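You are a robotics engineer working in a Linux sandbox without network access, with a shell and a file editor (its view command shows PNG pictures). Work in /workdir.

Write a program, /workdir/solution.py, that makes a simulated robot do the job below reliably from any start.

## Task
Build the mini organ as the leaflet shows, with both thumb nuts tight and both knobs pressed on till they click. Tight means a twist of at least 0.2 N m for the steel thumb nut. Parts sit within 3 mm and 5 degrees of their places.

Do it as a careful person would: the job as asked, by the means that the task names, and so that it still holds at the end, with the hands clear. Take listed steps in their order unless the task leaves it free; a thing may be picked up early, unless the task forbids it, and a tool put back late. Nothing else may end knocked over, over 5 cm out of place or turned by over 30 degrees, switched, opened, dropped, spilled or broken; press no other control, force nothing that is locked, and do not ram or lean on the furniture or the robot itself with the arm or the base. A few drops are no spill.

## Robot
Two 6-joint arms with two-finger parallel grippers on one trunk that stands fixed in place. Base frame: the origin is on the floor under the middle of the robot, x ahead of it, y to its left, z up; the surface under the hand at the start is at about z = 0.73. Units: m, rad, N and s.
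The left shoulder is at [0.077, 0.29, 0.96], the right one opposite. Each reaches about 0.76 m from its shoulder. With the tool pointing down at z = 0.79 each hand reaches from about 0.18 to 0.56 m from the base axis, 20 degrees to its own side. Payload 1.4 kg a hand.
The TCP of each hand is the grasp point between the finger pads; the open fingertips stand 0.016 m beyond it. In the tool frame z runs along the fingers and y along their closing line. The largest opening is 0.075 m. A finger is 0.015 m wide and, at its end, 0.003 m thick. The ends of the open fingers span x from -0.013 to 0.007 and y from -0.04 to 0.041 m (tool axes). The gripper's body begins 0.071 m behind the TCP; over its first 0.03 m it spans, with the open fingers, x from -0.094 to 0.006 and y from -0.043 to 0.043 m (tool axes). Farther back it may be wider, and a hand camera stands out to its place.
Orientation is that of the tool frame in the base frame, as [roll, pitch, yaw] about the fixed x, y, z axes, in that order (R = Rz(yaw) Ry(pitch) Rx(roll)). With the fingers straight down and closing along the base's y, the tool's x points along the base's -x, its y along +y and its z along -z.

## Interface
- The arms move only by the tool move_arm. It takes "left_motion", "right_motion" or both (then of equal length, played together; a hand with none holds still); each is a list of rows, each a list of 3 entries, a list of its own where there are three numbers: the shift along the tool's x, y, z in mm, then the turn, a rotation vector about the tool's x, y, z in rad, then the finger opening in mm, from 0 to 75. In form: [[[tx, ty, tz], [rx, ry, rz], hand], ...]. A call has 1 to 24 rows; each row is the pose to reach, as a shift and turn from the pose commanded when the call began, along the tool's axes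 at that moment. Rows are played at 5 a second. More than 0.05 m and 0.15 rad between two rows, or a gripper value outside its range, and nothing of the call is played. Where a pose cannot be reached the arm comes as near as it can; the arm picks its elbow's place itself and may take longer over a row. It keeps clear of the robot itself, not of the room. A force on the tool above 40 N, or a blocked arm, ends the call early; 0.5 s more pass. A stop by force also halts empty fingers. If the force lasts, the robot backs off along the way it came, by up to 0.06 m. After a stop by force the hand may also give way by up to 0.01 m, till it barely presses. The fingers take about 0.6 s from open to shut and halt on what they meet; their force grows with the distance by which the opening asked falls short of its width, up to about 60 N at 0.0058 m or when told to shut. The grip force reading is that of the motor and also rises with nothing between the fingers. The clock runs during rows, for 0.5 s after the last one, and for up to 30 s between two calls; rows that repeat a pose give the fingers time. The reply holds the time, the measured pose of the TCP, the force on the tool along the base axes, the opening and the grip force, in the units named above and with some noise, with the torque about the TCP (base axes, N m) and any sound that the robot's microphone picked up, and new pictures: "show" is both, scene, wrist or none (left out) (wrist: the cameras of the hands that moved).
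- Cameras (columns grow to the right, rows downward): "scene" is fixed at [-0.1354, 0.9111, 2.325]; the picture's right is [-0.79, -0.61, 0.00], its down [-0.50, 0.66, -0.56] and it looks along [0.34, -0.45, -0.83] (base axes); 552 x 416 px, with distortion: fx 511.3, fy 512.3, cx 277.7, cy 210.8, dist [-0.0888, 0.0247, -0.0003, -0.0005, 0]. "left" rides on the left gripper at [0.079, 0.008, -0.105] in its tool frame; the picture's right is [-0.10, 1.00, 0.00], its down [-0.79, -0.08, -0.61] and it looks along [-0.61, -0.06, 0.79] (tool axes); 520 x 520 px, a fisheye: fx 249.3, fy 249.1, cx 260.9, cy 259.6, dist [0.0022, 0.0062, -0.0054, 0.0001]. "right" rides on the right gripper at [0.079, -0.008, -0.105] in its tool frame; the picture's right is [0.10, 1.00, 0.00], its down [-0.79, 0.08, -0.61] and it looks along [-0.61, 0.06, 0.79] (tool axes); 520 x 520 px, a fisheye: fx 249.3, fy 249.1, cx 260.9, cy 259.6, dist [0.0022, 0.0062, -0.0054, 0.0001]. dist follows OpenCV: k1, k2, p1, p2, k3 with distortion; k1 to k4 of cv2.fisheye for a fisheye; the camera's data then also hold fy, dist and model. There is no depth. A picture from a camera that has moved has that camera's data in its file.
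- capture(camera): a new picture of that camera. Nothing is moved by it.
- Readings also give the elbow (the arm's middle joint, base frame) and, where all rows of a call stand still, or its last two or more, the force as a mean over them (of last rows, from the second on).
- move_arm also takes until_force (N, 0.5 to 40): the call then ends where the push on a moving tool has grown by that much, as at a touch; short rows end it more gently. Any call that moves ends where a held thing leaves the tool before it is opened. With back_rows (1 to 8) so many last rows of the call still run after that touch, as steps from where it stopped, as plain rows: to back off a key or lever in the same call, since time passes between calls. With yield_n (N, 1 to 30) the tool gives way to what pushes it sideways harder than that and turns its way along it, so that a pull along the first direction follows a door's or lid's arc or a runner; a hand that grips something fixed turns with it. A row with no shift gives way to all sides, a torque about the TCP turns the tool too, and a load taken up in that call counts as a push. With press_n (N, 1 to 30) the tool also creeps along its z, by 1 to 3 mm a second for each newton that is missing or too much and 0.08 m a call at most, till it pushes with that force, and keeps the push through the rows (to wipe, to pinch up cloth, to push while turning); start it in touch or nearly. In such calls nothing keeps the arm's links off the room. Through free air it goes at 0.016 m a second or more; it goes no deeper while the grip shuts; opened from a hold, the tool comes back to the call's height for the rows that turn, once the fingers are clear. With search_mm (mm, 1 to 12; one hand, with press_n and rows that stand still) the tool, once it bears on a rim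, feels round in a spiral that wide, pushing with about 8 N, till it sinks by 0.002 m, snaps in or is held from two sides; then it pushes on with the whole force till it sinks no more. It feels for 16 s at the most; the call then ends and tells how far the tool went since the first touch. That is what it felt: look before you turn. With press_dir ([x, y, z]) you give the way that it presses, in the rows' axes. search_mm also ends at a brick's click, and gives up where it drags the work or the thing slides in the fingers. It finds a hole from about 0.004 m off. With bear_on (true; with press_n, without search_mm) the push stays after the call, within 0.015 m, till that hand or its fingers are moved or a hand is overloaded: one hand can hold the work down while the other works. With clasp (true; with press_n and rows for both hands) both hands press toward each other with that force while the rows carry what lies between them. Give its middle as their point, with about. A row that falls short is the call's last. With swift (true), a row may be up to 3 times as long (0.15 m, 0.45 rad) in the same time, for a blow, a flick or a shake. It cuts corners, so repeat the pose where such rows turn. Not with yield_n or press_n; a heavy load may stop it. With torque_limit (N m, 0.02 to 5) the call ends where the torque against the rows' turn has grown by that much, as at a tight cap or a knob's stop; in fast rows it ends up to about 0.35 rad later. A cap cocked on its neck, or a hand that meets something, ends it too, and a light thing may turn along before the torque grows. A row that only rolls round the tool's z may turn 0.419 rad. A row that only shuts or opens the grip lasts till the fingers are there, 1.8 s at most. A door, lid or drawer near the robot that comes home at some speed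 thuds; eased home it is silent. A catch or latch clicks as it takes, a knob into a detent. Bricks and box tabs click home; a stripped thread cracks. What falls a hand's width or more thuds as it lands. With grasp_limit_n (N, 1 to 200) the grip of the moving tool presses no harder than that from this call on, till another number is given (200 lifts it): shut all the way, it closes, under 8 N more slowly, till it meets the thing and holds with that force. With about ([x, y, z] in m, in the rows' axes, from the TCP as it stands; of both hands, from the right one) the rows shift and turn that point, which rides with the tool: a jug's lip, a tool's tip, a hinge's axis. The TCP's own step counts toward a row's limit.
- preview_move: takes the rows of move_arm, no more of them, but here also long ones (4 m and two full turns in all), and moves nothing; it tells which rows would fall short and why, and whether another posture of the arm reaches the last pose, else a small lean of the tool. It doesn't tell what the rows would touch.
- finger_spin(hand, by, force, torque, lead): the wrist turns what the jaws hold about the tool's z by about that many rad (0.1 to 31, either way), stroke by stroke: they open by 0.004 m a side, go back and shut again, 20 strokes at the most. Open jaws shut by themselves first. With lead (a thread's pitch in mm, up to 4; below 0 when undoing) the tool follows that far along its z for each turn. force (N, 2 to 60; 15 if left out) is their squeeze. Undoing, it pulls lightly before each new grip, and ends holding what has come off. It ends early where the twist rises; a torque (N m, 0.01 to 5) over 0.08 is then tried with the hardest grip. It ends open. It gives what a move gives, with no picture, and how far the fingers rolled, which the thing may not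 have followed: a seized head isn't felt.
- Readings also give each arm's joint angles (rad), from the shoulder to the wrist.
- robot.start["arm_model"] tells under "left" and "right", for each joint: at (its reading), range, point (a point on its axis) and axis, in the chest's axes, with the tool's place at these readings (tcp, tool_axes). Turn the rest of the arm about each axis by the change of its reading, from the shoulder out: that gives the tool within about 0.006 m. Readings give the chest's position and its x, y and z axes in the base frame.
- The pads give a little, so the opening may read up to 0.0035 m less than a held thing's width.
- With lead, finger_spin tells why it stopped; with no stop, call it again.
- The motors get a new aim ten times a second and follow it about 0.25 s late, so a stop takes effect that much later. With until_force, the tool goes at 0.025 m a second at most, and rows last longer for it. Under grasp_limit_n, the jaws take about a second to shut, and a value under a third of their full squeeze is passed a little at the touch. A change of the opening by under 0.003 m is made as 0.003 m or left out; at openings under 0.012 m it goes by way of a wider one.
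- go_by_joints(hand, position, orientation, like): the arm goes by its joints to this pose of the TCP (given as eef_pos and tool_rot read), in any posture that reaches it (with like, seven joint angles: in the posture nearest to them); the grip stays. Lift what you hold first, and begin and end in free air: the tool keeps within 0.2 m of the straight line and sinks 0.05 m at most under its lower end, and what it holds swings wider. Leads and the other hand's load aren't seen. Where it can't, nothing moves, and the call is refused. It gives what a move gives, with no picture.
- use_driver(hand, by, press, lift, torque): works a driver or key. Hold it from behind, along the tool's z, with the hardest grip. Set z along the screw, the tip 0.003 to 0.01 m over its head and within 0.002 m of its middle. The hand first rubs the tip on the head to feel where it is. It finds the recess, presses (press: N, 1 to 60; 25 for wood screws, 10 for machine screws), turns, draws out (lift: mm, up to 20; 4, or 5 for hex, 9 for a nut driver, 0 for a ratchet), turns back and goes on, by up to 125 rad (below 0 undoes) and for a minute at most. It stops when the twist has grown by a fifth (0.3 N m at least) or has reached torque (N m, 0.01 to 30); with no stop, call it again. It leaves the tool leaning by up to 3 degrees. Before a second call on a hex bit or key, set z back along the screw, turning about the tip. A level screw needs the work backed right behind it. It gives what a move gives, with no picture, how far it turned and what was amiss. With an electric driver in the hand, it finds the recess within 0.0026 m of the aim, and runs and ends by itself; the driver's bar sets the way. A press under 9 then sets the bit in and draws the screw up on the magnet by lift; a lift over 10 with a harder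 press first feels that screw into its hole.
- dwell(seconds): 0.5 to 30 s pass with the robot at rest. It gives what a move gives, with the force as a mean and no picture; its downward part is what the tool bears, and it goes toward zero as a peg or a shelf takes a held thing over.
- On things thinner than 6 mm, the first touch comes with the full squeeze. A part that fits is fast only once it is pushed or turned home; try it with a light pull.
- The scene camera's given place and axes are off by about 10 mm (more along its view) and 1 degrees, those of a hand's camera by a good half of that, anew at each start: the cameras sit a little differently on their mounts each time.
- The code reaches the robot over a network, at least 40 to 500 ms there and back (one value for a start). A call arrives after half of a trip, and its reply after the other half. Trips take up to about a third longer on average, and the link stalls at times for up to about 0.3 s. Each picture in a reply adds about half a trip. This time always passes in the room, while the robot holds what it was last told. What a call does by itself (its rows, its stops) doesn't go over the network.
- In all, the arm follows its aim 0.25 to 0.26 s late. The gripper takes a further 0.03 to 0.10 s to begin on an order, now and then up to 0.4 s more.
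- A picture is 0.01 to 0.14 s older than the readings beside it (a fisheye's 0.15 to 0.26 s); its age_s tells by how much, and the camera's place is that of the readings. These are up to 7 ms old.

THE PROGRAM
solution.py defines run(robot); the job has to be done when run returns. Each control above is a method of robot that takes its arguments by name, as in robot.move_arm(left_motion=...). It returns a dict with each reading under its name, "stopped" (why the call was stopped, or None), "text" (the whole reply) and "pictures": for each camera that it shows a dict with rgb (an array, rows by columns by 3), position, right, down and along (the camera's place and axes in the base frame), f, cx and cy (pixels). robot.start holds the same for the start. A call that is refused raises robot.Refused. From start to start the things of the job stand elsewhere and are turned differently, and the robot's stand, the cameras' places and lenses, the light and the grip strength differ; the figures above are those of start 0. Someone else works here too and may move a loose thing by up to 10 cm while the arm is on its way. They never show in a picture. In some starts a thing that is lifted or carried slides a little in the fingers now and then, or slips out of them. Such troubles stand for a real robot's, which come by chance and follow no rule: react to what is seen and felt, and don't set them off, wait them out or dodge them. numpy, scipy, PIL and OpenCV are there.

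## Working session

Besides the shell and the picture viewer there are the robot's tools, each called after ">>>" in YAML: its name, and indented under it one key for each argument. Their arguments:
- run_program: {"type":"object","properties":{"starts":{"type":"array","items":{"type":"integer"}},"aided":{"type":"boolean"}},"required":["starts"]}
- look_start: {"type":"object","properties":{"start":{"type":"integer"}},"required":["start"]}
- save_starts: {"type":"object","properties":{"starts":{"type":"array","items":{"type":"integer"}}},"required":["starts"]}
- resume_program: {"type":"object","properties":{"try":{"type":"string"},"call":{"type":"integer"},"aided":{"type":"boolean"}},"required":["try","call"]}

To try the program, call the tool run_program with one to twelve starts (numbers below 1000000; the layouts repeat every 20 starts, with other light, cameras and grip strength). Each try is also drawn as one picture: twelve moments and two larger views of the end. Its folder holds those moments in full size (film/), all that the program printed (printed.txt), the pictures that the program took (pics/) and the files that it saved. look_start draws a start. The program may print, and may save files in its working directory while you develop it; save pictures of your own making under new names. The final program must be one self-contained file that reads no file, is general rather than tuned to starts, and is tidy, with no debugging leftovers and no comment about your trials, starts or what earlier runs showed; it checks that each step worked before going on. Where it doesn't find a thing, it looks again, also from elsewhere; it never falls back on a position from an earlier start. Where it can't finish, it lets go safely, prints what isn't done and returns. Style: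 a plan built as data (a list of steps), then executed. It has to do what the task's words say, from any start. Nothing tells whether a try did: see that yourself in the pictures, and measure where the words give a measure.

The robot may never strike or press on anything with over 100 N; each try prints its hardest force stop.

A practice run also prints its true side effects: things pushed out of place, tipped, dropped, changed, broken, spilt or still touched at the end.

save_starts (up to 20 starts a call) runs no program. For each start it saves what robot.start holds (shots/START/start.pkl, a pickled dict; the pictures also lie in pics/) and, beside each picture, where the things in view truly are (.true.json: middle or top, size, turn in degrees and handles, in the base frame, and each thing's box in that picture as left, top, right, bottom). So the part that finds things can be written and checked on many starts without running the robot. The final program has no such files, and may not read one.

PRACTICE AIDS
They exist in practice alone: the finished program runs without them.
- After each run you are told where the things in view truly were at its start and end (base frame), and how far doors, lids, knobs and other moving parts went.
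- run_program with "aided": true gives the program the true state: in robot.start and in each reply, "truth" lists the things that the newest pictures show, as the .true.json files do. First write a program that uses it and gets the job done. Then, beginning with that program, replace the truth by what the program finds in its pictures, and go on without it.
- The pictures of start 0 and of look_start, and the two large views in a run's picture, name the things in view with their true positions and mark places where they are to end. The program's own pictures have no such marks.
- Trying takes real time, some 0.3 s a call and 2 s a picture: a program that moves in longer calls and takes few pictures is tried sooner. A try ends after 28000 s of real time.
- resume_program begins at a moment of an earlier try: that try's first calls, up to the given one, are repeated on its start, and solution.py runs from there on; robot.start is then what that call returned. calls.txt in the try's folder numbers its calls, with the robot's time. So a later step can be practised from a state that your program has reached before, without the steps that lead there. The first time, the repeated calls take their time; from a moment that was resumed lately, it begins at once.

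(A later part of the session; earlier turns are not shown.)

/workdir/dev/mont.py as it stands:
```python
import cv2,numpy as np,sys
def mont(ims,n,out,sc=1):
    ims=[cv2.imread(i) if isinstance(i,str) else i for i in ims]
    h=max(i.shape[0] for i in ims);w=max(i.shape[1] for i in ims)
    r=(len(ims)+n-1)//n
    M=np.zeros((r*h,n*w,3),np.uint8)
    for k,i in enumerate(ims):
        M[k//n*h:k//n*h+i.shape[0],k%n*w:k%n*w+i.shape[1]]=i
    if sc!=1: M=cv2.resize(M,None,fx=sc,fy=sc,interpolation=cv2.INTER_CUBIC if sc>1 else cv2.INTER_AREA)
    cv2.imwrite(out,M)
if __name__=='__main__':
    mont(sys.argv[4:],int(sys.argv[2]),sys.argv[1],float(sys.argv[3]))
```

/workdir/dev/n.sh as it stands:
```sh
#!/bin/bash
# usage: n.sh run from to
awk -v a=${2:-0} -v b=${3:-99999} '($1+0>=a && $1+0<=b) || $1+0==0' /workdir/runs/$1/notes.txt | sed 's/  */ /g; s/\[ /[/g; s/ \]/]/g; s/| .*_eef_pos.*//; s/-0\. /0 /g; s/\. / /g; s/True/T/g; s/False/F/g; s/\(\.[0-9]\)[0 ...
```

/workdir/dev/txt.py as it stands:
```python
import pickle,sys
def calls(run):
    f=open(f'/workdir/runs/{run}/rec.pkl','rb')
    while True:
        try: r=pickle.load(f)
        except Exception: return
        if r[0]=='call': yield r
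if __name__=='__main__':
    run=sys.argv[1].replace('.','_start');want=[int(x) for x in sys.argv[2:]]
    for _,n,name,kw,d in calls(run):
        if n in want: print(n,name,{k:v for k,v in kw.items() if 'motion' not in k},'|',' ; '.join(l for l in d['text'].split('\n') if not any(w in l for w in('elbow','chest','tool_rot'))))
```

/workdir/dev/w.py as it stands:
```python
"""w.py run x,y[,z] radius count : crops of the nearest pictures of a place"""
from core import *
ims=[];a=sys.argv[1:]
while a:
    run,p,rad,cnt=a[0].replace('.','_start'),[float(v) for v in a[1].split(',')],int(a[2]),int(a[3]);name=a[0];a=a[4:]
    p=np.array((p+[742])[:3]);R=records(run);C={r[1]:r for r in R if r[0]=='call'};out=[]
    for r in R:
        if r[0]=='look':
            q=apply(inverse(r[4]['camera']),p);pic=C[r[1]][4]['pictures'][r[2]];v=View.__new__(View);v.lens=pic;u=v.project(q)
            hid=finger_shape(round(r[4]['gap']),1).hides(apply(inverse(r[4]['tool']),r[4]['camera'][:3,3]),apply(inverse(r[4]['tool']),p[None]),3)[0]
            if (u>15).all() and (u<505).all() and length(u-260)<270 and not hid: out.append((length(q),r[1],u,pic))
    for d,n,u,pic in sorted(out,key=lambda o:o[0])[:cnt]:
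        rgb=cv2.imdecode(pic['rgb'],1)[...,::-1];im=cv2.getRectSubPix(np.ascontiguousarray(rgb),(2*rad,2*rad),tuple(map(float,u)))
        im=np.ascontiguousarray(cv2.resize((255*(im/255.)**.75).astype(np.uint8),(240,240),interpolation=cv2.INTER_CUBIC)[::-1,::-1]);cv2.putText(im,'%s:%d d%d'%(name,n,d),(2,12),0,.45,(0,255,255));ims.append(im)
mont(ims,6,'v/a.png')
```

View /workdir/dev/v/a.png

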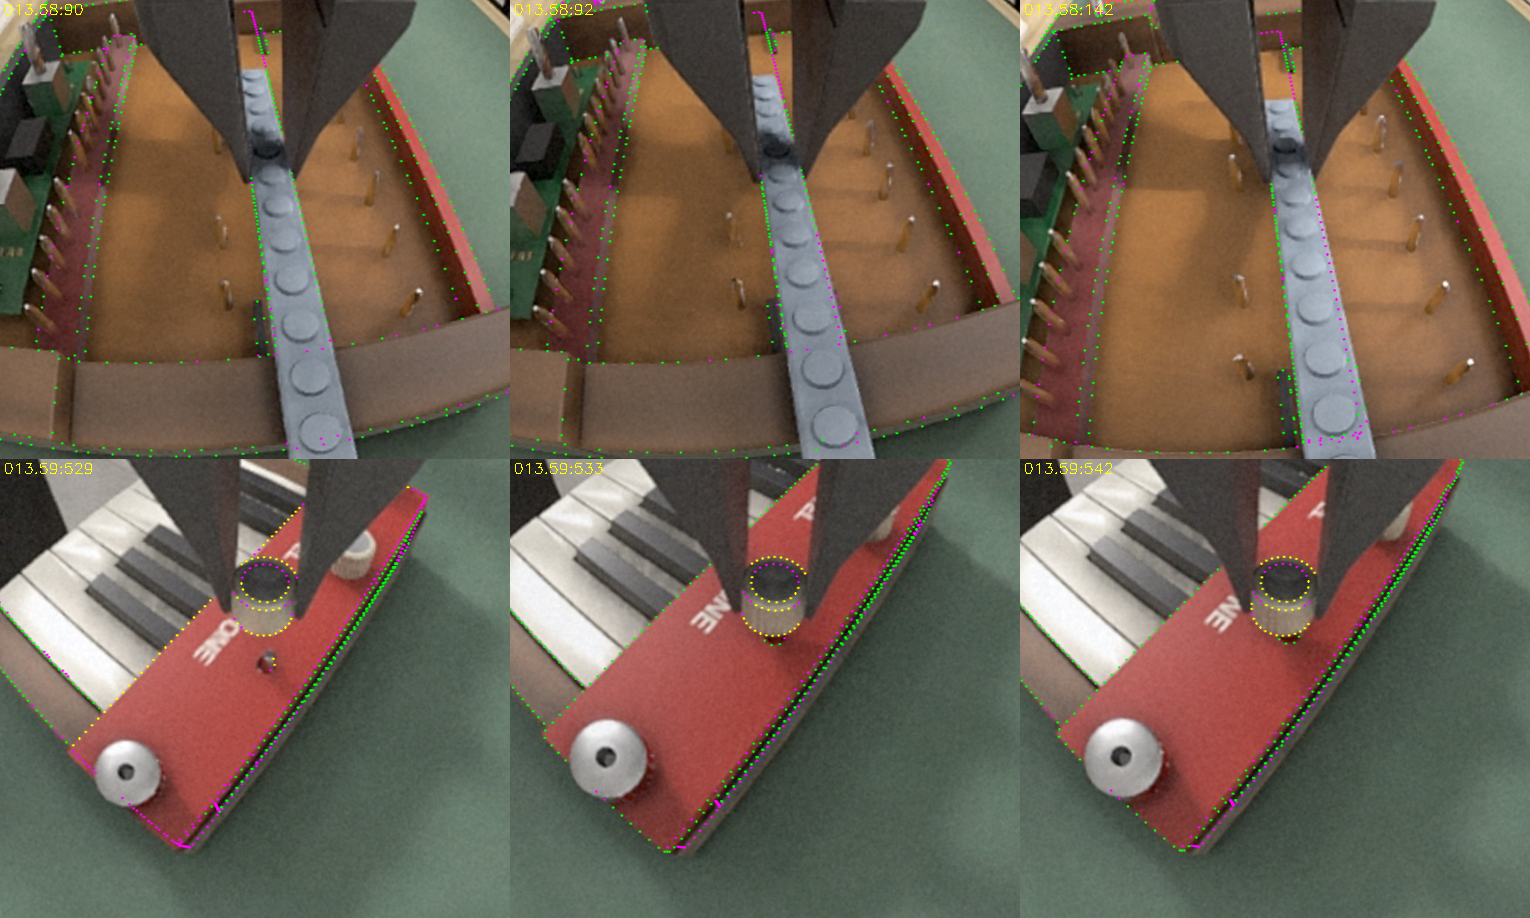

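```bash
cd /workdir; sed -n '/^class Match/,$p' src/30*; sed -n 1,45p src/20* | grep -v "^$"; cat /tmp/picks.log
```

```text
class Match:
    """A shape laid over a picture and moved till it fits. Poses are given in the camera's frame.

    `doubt` is the covariance of the expected pose, and `covers` lists the shapes and poses that may hide it.
    """

    MOST_SAMPLES = 400

    def __init__(self, view, shape, expected, doubt, covers):
        self.view, self.shape, self.expected, self.doubt = view, shape, expected, doubt
        sight = unit(apply(expected, shape.middle))
        self.covers = [(other, inverse(frame)) for other, frame in covers
                       if length(np.cross(apply(frame, other.middle), sight)) < shape.radius + other.radius]
        self.pose, self.firmness = expected, np.linalg.inv(doubt)
        self.random = np.random.default_rng(0)
        self.edges = self.paint = self.clear = self.holes = 0.
        self.information = np.zeros((6, 6))
        self.pick_samples()

    @property
    def eye(self):
        return inverse(self.pose)[:3, 3]

    @property
    def step(self):
        return offset(self.expected, self.pose)

    @property
    def surprise(self):
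        return float(np.sqrt(self.step @ self.firmness @ self.step))

    @property
    def score(self):
        return self.edges + 0.5 * self.paint + 0.5 * self.clear + 0.15 * self.holes

    @property
    def detail(self):
        """How good a view this is: near, steep and unhindered."""
        return self.shown ** 2 * np.sqrt(abs(unit(self.eye)[2])) / max(length(self.eye), 170)

    @property
    def ends(self):
        """How well the worse end of a long shape was found."""
        across, place = abs(self.shape.along[self.index, 0]) < 0.5, self.shape.points[self.index, 0] / self.shape.high[0]
        return min(self.hits[end].sum() / (end.sum() + 1) for end in (across & (place > 0.8), across & (place < -0.8)))

    def in_sight(self, points):
        points = apply(self.pose, points)
        seen = self.view.holds(self.view.project(points))
        for shape, back in self.covers:
            seen[seen] = ~shape.hides(back[:3, 3], apply(back, points[seen]), 0.5)
        return seen

    def pick_samples(self):
        index = self.shape.edges_seen(self.eye)
        seen = self.in_sight(self.shape.points[index])
        self.shown, self.index = seen.mean(), index[seen]
        if len(self.index) > self.MOST_SAMPLES:
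            self.index = self.index[np.linspace(0, len(self.index) - 1, self.MOST_SAMPLES).astype(int)]
        self.visible = len(self.index) >= 16 and self.shown > 0.12

    def motion(self, points):
        """The pixels of the points, and how these move with each of the six numbers of the pose."""
        seen = apply(self.pose, points)
        pixels = self.view.project(seen)
        shifts = (self.view.project(seen[:, None] + 0.01 * self.pose[:3, :3].T) - pixels[:, None]).transpose(0, 2, 1) / 0.01
        return pixels, np.concatenate([shifts, np.cross(points[:, None], shifts)], axis=2)

    def search_lines(self):
        pixels, motion = self.motion(self.shape.points[self.index])
        along = unit(np.einsum('nij,nj->ni', motion[..., :3], self.shape.along[self.index]))
        normals = along[:, ::-1] * (-1, 1)
        return pixels, normals, np.einsum('ni,nij->nj', normals, motion)

    def probes(self, nearest, farthest):
        """Points so many pixels to both sides of the edges: (points, paint, whether it should show there)."""
        points = self.shape.points[self.index]
        sight = points - self.eye
        aside = unit(np.cross(sight, self.shape.along[self.index])) * np.linalg.norm(sight, axis=1)[:, None]
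        aside *= self.random.uniform(nearest, farthest, (len(points), 1)) / self.view.lens['f']
        points = np.vstack([points + aside, points - aside])
        met = self.shape.paints_seen(self.eye, points)
        paints = np.where(met == 'air', np.tile(self.shape.paints[self.shape.owner[self.index]], 2), met)
        keep = np.array([paint in self.view.chances for paint in paints]) & self.in_sight(points)
        return points[keep], paints[keep], met[keep] != 'air'

    def agreement(self, pixels, paints, inside):
        """How well each probe agrees with the picture, for a table of pixels with a column for each."""
        chance = np.zeros(pixels.shape[:2], np.float32)
        for paint in set(paints):
            chance[:, paints == paint] = self.view.read(self.view.chances[paint], pixels[:, paints == paint])
        return np.where(inside, chance, 1 - chance)

    def fit_paint(self, blur, share):
        """A random search for the pose at which the paints agree best."""
        points, paints, inside = self.probes(1, min(2 + blur, 8))
        if len(points) < 12:
            return
        few = self.random.permutation(len(points))[:150]
        pixels, motion = self.motion(points[few])
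        start = self.step
        mean, doubt = np.zeros(6), self.doubt * 1.5 * share
        for _ in range(4 + int(np.log2(blur))):
            steps = self.random.multivariate_normal(mean, doubt, 250, method='cholesky')
            moved = pixels + (steps @ motion.reshape(-1, 6).T).reshape(len(steps), -1, 2)
            score = self.agreement(moved, paints[few], inside[few]).mean(1)
            score -= 0.002 * ((start + steps) @ self.firmness * (start + steps)).sum(1)
            best = steps[np.argsort(score)[-20:]]
            mean, doubt = best[-8:].mean(0), 0.85 * np.cov(best.T) + 0.15 * doubt
        self.pose = nudged(self.pose, mean)
        self.pick_samples()

    def fit_edges(self, reach):
        """Moves the shape onto the edges that lie within so many pixels."""
        pixels, normals, motion = self.search_lines()
        places, clear = self.view.edges_near(pixels, normals, reach)
        rows, start, step = np.arange(len(pixels)), self.step, np.zeros(6)
        for width in reach * np.array([0.6, 0.45, 0.35, 0.3]):
            weights = clear / (1 + ((places - (motion @ step)[:, None]) / width) ** 2) ** 2
            best = weights.argmax(1)
            weighted = motion.T * weights[rows, best] * min(1, 40 / len(rows)) / (width / 2) ** 2
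            self.information = weighted @ motion
            step = np.linalg.solve(self.information + self.firmness, weighted @ places[rows, best] - self.firmness @ start)
        self.hits = ((clear / 0.5).clip(0, 1) * np.exp(-(places - (motion @ step)[:, None]) ** 2 / 1.3)).max(1)
        self.edges = float(self.hits.mean())
        self.pose = nudged(self.pose, step)

    def hole_darkness(self):
        """How plainly the holes are darker than their rims: a half if none is in sight, one for a single dark hole."""
        total = 0.5
        for solid in self.shape.solids:
            middle = solid.corners.mean(0)
            sight = unit(self.eye - middle)
            if (solid.paint == 'hole' and abs(sight[np.ptp(solid.corners, axis=0).argmin()]) > 0.2
                    and self.in_sight([middle])[0] and not self.shape.hides(self.eye, (middle + 3 * sight)[None], 0)[0]):
                points = np.vstack([middle, middle + 1.8 * (solid.corners - middle)])
                greys = self.view.read(self.view.grey, self.view.project(apply(self.pose, points))[None])[0]
                total += np.clip(4 - 4 * greys[0] / (np.median(greys[1:]) + 1), 0, 1) - 0.5
        return np.clip(total, 0, 1.5)

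    def fit(self):
        if self.visible:
            motion = self.search_lines()[2]
            blur = float(np.sqrt(np.percentile((motion @ self.doubt * motion).sum(1), 90)))
            for share, least in ((1, 1.5), (0.6, 12), (0.4, 16)):
                if blur > least and self.visible:
                    self.fit_paint(blur * share, share)
        if self.visible:
            for reach in (5, 3, 2, 2):
                self.fit_edges(reach)
            points, paints, inside = self.probes(1.5, 4)
            if inside.any():
                agreed = self.agreement(self.view.project(apply(self.pose, points))[None], paints, inside)[0]
                self.paint, self.clear = agreed[inside].mean(), agreed[~inside].sum() / max(1, (~inside).sum())
            self.holes = self.hole_darkness()
        return self


# ---------------------------------------------------------------- the things of the job
MAT_TOP, MAT_THICKNESS = 738., 8.
FINGER_TIP = 16.
KEY_PITCH = 23.5
WHITE_PLACES = [82.25 - KEY_PITCH * number for number in range(8)]
BLACK_PLACES = [70.5, 47., 0., -23.5, -47.]
STUD_X, STUD_Y = 61.2, 106.
SHAFT_X, SHAFT_Y = 72., 35.
# How far the tail of each white key is cut back on the left and on the right.
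TAIL_CUTS = {'C/F key': (0, 5.7), 'D/G/A key': (5.7, 5.7), 'E/B key': (5.7, 0), 'high C key': (0, 0)}
def case_shape():
    across = (-94.5, 94.5)
    solids = [box((-92, 92), across, (4.5, 12), 'orange'), box((37, 51), across, (12, 20), 'felt'),
              box((-92, -86), across, (12, 24), 'red'), box((86, 92), across, (12, 42.6), None),
              box((-70, 70), (-90, 90), (0, 4.5), None, False)]
    for side in (1, -1):
        cheek = (side * 94.5, side * 117.7)
        solids += [box((31, 92), cheek, (4.5, 42.8), 'brown'), box((-91.8, 31), cheek, (4.5, 34.5), 'brown'),
                   post(STUD_X, side * STUD_Y, [(42.8, 2.8), (62, 2.8)], None, 8),
                   post(SHAFT_X, side * 66, [(12, 5), (15, 5)], None, 8)]
        solids += [box((x - 1.5, x + 1.5), (side * 70.4, side * 94.5), (12, 15), None) for x in (-38.3, -19.7)]
    return Shape(solids, 4.)
def pin_rows():
    return [box((x - 1.7, x + 1.7), ys, (12, top), None) for x, ys, top in ((44, (-84, 84), 41), (-10, (-49, 72), 30), (-66, (-84, 84), 30))]
def white_key_shape(left, right):
    return Shape([box((-70, -25.2), (-11.15, 11.15), (0, 16), 'white'),
                  box((-25.2, 70), (right - 11.15, 11.15 - left), (0, 16), 'white'), hole(58.1, 0, 16, 2.05)])
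def black_key_shape():
    cap = [(x, y, z) for x, z in ((-46.5, 16), (20.5, 16), (-41.1, 26.8), (20.5, 26.8)) for y in (5.1, -5.1)]
    return Shape([box((-46.5, 46.5), (-5.1, 5.1), (0, 16), 'black'), Solid(cap, 'black'), hole(34.7, 0, 16, 2)], 2.)
def board_shape():
    solids = [box((-11, 11), (-75, 75), (0, 1.3), 'green'), box((-6.8, 6.8), (-11.9, 11.9), (1.3, 14), 'black')]
    for y in (SHAFT_Y, -SHAFT_Y):
```

```bash
cd /workdir/dev; python v.py -s 5 -n 4 -c 215,315,220,295 013.59:529,535,542,544 013.46:407,415,419,440 | cut -c1-10 >/dev/null; sed -n 46,59p ../src/20*; cat /tmp/picks.log
```

```text
        solids += [box((-8, 8), (y - 8, y + 8), (1.3, 23), None), post(0, y, [(23, 2.9), (49.5, 2.9)], None, 8)]
    return Shape(solids)


def cover_shape():
    holes = [hole(x, side * y, 12, radius) for x, y, radius in ((0, STUD_Y, 3.3), (11, SHAFT_Y, 4.1)) for side in (1, -1)]
    return Shape([box((-29.2, 29.3), (-117.8, 117.8), (0, 12), 'red')] + holes, 4.)


def nut_shape():
    """Only its top is traced, since its flanks mirror whatever lies around."""
    return Shape([post(0, 0, [(0, 6), (3, 6)], None, 8, False), post(0, 0, [(3, 12), (13.95, 12)], None, 16, False),
                  post(0, 0, [(13.95, 12.1), (14, 12.1)], 'grey', 32), hole(0, 0, 14, 3.05)])
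```

View /workdir/dev/v/a.png

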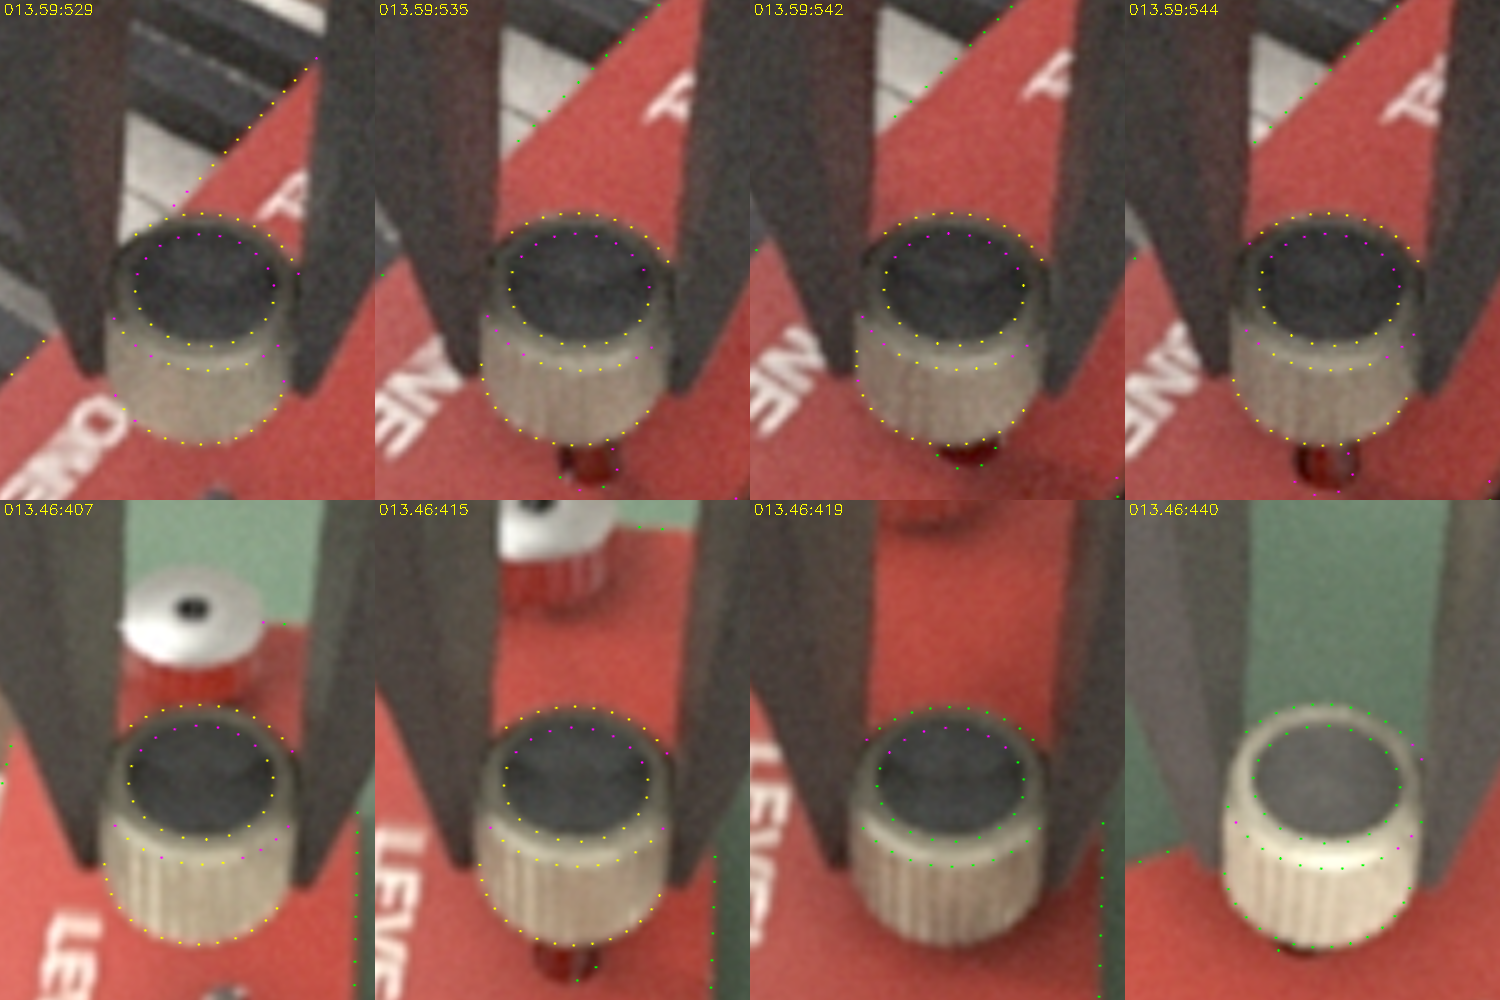

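```bash
cd /workdir/dev; g(){ W=130 ./n.sh 013_start$1 $2 $3 | grep -v "find the"; }; echo == 49; grep "things\|verify" ../runs/013_start49/notes.txt | cut -c1-140 | head -20; echo == 54;  grep "things.*knob\|verify\|PLAN ('knob" ../runs/013_start54/notes.txt | cut -c1-140 | head -20; echo == 48; grep -A60 "STEP put the A key" ../runs/013_start48/notes.txt | grep "PLAN\|FAILED\|STOP\|things\|shut" | cut -c1-130|head -14; echo == 48b; grep -B6 -m1 "STUCK row" ../runs/013_start48/notes.txt | cut -c1-200; echo == 52; grep -B6 -m1 "STUCK row" ../runs/013_start52/notes.txt | cut -c1-200; echo == 58; grep -B5 -A12 "STUCK the nut has slipped" ../runs/013_start58/notes.txt | cut -c1-150; cat /tmp/picks.log
```

```text
== 49
  2     6 things + ['case'] - []
  3    10 things + ['C/F key', 'D/G/A key', 'D/G/A key', 'strip', 'board', 'black key', 'black key', 'black key'] - []
  4    15 things + ['C/F key', 'E/B key', 'D/G/A key'] - []
  5    21 things + ['knob', 'nut'] - []
  6    26 things + ['high C key', 'E/B key'] - []
  7    30 things + ['nut'] - []
  8    35 things + [] - ['nut']
 10    44 things + ['cover', 'black key'] - []
 12    52 things + ['black key', 'black key', 'knob'] - ['black key']
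 17    73 things + ['nut on its side'] - []
 17    73 verify nut on its side [578.2 239.1]
279   700 things + [] - ['black key']
281   708 things + ['black key'] - []
281   708 verify black key [196.8  89.2]
282   712 verify black key [196.8  89.2]
283   714 verify black key [196.8  89.2]
291   746 things + ['black key'] - []
291   746 verify black key [194.8  89.4]
292   750 verify black key [194.8  89.4]
293   752 verify black key [194.8  89.4]
== 54
  5    23 things + ['E/B key', 'knob', 'nut', 'nut'] - []
 12    58 things + ['black key', 'black key', 'knob'] - []
 94   280 things + ['knob on its side'] - ['knob']
302   801 things + ['knob'] - ['knob on its side']
367   987 verify knob [183.2 373.7]
368   991 things + [] - ['knob']
370   997 things + ['knob'] - []
370   997 verify knob [183.7 373.5]
371  1002 things + [] - ['knob']
373  1011 things + ['knob'] - []
373  1011 verify knob [183.4 373.3]
374  1016 things + [] - ['knob']
375  1020 things + ['knob'] - []
375  1020 verify knob [184.1 373.6]
376  1025 things + [] - ['knob']
461  1274 PLAN ('knob', [232.0, -340.0], 'right', 'cost 0.2', [0.0, 0.0, 4.0], 'pitch 0', False)
487  1339 things + ['knob'] - []
487  1339 verify knob [182.  373.7]
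488  1343 things + [] - ['knob']
508  1423 things + ['knob on its side'] - []
== 48
 88   245 PLAN ('D/G/A key', [433.0, 369.0], 'left', 'cost 2.4', [-12.0, 0.0, 5.0], 'pitch 10', [240.0, 232.0])
 92   256 shut [-0.   0.7 -0.5 -0.  -0.1 -0.2] gap 9.7 of 10.9 56.1
 98   270 PLAN ('D/G/A key', [240.0, 232.0], 'left', 'cost 0.0', [-12.0, 0.0, 4.0], 'pitch 5', False)
100   276 STOP move_arm None t: 276.4 | left_eef_pos: [0.1984, 0.2408, 0.8586] | left_tool_rot: [3.117, -0.047, 3.133] | left_cont
102   277 PICK FAILED D/G/A key
103   279 PLAN ('D/G/A key', [240.0, 232.0], 'left', 'cost 2.7', [22.0, 0.0, 5.0], 'pitch 5', False)
104   281 STOP move_arm None t: 280.8 | left_eef_pos: [0.1994, 0.2412, 0.8704] | left_tool_rot: [3.123, -0.038, 3.089] | left_cont
106   282 PICK FAILED D/G/A key
107   284 PLAN ('D/G/A key', [240.0, 232.0], 'left', 'cost 4.4', [-12.0, 0.0, 5.0], 'pitch 10', [240.0, 232.0])
112   296 shut [ 0.2  0.   0.2  0.   0.  -0.1] gap 10.1 of 10.9 56.5
116   304 PLAN ('D/G/A key', [239.0, 233.0], 'left', 'cost 0.0', [-12.0, 0.0, 4.0], 'pitch 5', False)
118   310 STOP move_arm None t: 309.6 | left_eef_pos: [0.197, 0.2396, 0.8579] | left_tool_rot: [3.122, -0.051, 3.141] | left_conta
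120   310 PICK FAILED D/G/A key
121   312 PLAN ('D/G/A key', [239.0, 232.0], 'left', 'cost 2.7', [22.0, 0.0, 5.0], 'pitch 5', False)
== 48b
351   834 search [ 346. -339.  738.] []
352   838 search [ 499. -339.  738.] []
353   841 search [193.  156.6 738. ] []
355   848 search [193.  321.8 738. ] []
356   851 things + ['black key'] - []
356   851 verify black key [163.  -32.1]
357   856 STUCK row 8 steps farther than a row can; nothing moved
== 52
 68   214 search [495.  269.8 738. ] ['nut']
 69   219 search [189.  269.8 738. ] ['nut']
 70   225 things + ['knob', 'nut on its side'] - []
 70   225 verify knob [186.1 394.3]
 71   231 things + ['knob on its side'] - ['C/F key', 'E/B key', 'knob']
 71   231 verify nut on its side [159.4  56.8]
 71   231 STUCK row 6 steps farther than a row can; nothing moved
== 58
578  1444 pick nut True moved [-0.  -0.  -0.  -0.   0.  -0.2] miss [1.  1.3 0.7]
579  1446 pick nut True moved [-0.  -0.  -0.  -0.   0.  -0.4] miss [-2.  -0.8 -1.4]
581  1450 shut [-0.5  0.1 -0.5  0.3  0.2  0.2] gap 23.8 of 24.0 59.8
582  1454 STOP move_arm stopped in row 19 (left hand): the held thing left the tool; the commanded pose is now the measured one t: 1454.4 | left_eef_p
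582  1454 SOUND heard: thud
582  1454 STUCK the nut has slipped out of the fingers
582  1454 search [413.4 161.3] ['nut']
583  1458 search [473.4 251.3] ['nut']
584  1462 search [353.4 251.3] ['nut']
585  1468 search [353.4  71.3] ['nut']
586  1472 search [473.4  71.3] ['nut']
587  1475 search [339.3 486.6 738. ] ['nut']
588  1484 things + ['black key'] - []
588  1484 verify black key [567.8 549.2]
589  1487 things + ['black key'] - []
589  1487 search [491.2 487.4 738. ] ['nut']
590  1491 search [643.1 488.1 738. ] ['nut']
591  1494 search [ 343.3 -340.4  738. ] ['nut']
```

```bash
cd /workdir/dev; python w.py 013.49 197,90 45 3 013.49 578,239 30 1 013.54 183,373 30 4 013.52 186,394 30 2 013.52 159,57 30 1 013.48 163,-32 50 1; grep "things\|PLAN" ../runs/013_start58/notes.txt | tail -22 | cut -c1-110; grep "things\|STEP" ../runs/013_start52/notes.txt | head -24 | cut -c1-120; grep "nut" ../runs/013_start49/notes.txt | grep "PLAN\|things"| cut -c1-120; python txt.py 013.48 100 2>&1 | tail -3 | cut -c1-400; grep -h "thud\|slipped" ../runs/013_*/notes.txt | cut -c1-80
```

```text
408   996 PLAN ('black key', [386.0, -296.0], 'right', 'cost 0.3', [0.0, 0.0, 18.0], 'pitch 10', False)
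441  1062 PLAN ('black key', [403.0, -347.0], 'right', 'cost 0.0', [0.0, 0.0, 18.0], 'pitch 5', False)
442  1068 things + ['strip'] - ['strip']
454  1093 PLAN ('black key', [385.0, -207.0], 'right', 'cost 2.2', [0.0, 0.0, 18.0], 'pitch 5', [384.0, -200.0
463  1119 PLAN ('black key', [384.0, -200.0], 'right', 'cost 0.0', [0.0, 0.0, 18.0], 'pitch 5', False)
476  1152 PLAN None
477  1156 PLAN None
477  1156 PLAN ('knob', [540.0, -295.0], 'right', 'cost 2.2', [0.0, 0.0, 4.0], 'pitch 0', [432.0, -176.0])
493  1201 PLAN None
498  1218 PLAN ('cover', [568.0, -212.0], 'right', 'cost 5.5', [0.0, 0.0, 4.0], 'pitch -20', [576.0, -200.0])
507  1243 PLAN ('cover', [573.0, -201.0], 'right', 'cost 1.8', [0.0, 0.0, 8.0], 'pitch 30', False)
520  1275 PLAN ('nut', [363.0, 437.0], 'left', 'cost 0.0', [0.0, 0.0, 4.0], 'pitch 0', False)
576  1435 PLAN ('nut', [454.0, 421.0], 'left', 'cost 6.2', [0.0, 0.0, 6.0], 'pitch 20', [384.0, -152.0])
588  1484 things + ['black key'] - []
589  1487 things + ['black key'] - []
597  1517 things + ['nut on its side'] - []
598  1520 PLAN None
599  1526 PLAN None
622  1615 PLAN None
624  1625 PLAN None
635  1669 things + [] - ['black key']
644  1703 things + [] - ['black key']
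  0     0 STEP find the parts
  2     7 things + ['case'] - []
  3    12 things + ['C/F key', 'D/G/A key', 'strip', 'black key'] - []
  4    16 things + ['D/G/A key', 'C/F key', 'D/G/A key'] - []
  5    22 things + ['E/B key', 'knob', 'nut'] - []
  6    29 things + ['high C key', 'nut'] - []
  7    33 things + ['E/B key'] - []
 10    46 things + ['cover', 'board', 'black key'] - []
 11    50 things + ['black key'] - []
 12    55 things + ['black key', 'black key', 'knob'] - []
 15    69 STEP draw the case within reach
 25    94 STEP lay the board in
 37   121 STEP lay the contact strip in
 61   185 things + [] - ['knob']
 70   225 things + ['knob', 'nut on its side'] - []
 71   231 things + ['knob on its side'] - ['C/F key', 'E/B key', 'knob']
 71   231 STEP draw the case on, now that there is more room
 71   231 STEP put the low C key on its pins
 71   231 STEP put the F key on its pins
 71   231 STEP put the D key on its pins
 71   231 STEP put the G key on its pins
 71   231 STEP put the A key on its pins
 71   231 STEP put the E key on its pins
 71   231 STEP put the B key on its pins
  5    21 things + ['knob', 'nut'] - []
  7    30 things + ['nut'] - []
  8    35 things + [] - ['nut']
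 17    73 things + ['nut on its side'] - []
316   829 things + ['nut on its side'] - []
405  1139 PLAN ('nut', [239.0, 415.0], 'left', 'cost 0.0', [0.0, 0.0, 4.0], 'pitch 0', False)
456  1292 PLAN ('nut on its side', [237.0, 524.0], 'left', 'cost 3.8', [-0.0, 1.0, 7.0], 'pitch -15', [288.0, 328.0])
467  1324 PLAN ('nut', [287.0, 330.0], 'left', 'cost 0.0', [0.0, 0.0, 4.0], 'pitch 0', False)
565  1604 things + [] - ['nut on its side']
100 move_arm {} | t: 276.4 ; left_eef_pos: [0.1984, 0.2408, 0.8586] ; left_contact_force: [-0.3, -0.4, -0.8] ; left_wrist_torque: [0.01, 0.02, 0.02] ; left_finger_gap: 0.0749 ; left_grip_force: 0.2 ; left_joint angles: [0.323, -0.131, 0.0, 2.461, 0.864, 1.58, 0.312] ; left hand out of reach, approached as far as the arm can: row 3 (row 3: the arm would meet the robot's body; short by 0.002 m and 0
155   373 SOUND heard: thud
 43   158 STUCK the knob has slipped out of the fingers
373   965 STUCK the nut has slipped out of the fingers
582  1454 SOUND heard: thud
582  1454 STUCK the nut has slipped out of the fingers
```

View /workdir/dev/v/a.png

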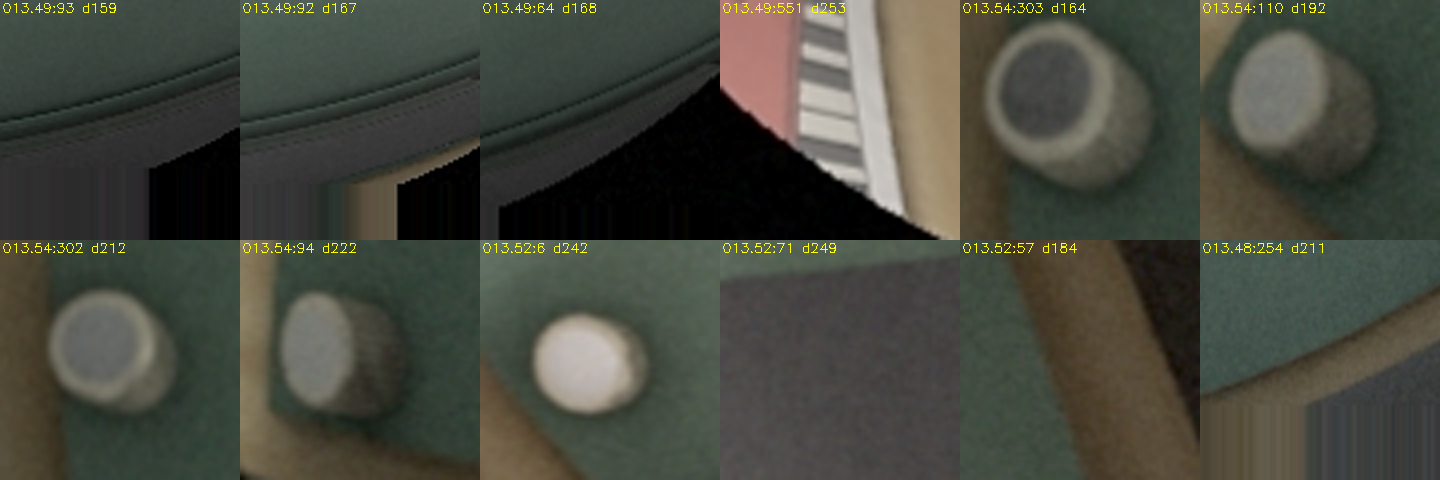

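```bash
cd /workdir/dev; python v.py -s 0.75 -n 4 -c 0,440,0,520 013.49:279,281,282,283 013.54:367,368 013.52:61,70,71 013.48:356,357 013.58:597 | cut -c1-200; cat /tmp/picks.log
```

```text
013.49 279 [('case', None, '0.79 0.78 1.00 0.50 0.54 0.44'), ('blac', None, '0.26 0.90 0.36 0.11 1.00 0.28')]
013.49 281 [('case', None, '0.65 0.73 0.98 0.50 0.50 0.48')]
013.49 282 [('case', None, '0.79 0.74 1.00 0.50 0.40 0.56'), ('blac', None, '0.13 0.89 0.29 0.02 1.00 1.81')]
013.49 283 [('case', None, '0.76 0.73 0.98 0.50 0.40 0.68'), ('blac', None, '0.02 0.87 0.14 0.04 1.00 0.08')]
013.54 367 [('cove', 'case', '0.65 0.87 0.95 0.50 0.76 1.78'), ('nut', 'case', '0.94 0.95 0.92 1.00 1.00 1.85')]
013.54 368 [('case', None, '0.52 0.66 1.00 0.50 0.41 1.25'), ('cove', 'case', '0.79 0.88 0.99 0.50 0.71 1.36'), ('knob', None, '0.03 0.33 0.91 0.50 1.00 0.37')]
013.52 61 [('case', None, '0.64 0.74 0.95 0.50 0.83 0.87'), ('knob', None, '0.03 0.30 0.92 0.50 1.00 0.47'), ('E/B ', None, '0.51 0.46 0.97 0.34 0.82 0.48'), ('C/F ', None, '0.53 0.44 0.96 0.00 1.00 0
013.52 70 [('case', None, '0.69 0.77 0.98 0.50 0.68 0.53')]
013.52 71 [('case', None, '0.66 0.73 0.97 0.50 0.81 0.67'), ('knob', None, '0.02 0.31 0.93 0.50 1.00 0.34'), ('E/B ', None, '0.36 0.53 0.95 0.00 0.89 1.00'), ('C/F ', None, '0.50 0.46 0.97 0.01 1.00 0
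013.48 356 [('case', None, '0.62 0.71 0.97 0.50 0.38 0.67')]Traceback (most recent call last):
  File "/workdir/dev/v.py", line 21, in <module>
    c=[r for r in R if r[0]=='call' and r[1]>=n and r[4]['pictures']][0];n=c[1]
      ~~~~~~~~~~~~~~~~~~~~~~~~~~~~~~~~~~~~~~~~~~~~~~~~~~~~~~~~~~~~~~~^^^
IndexError: list index out of range
```

View /workdir/dev/v/a.png

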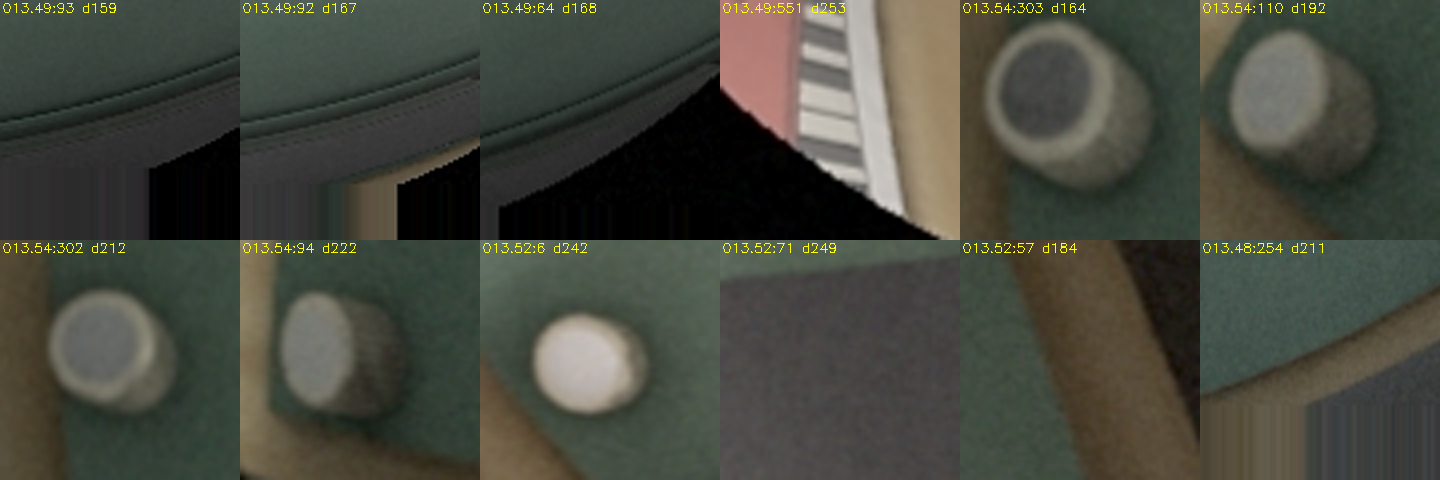

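```bash
cd /workdir/dev; python v.py -s 0.75 -n 4 -c 0,440,0,520 013.49:279,281,282,283 013.54:367,368 013.52:61,70,71 013.48:356,355 013.58:597 >/dev/null; cat /tmp/picks.log
```

```text
(no output)
```

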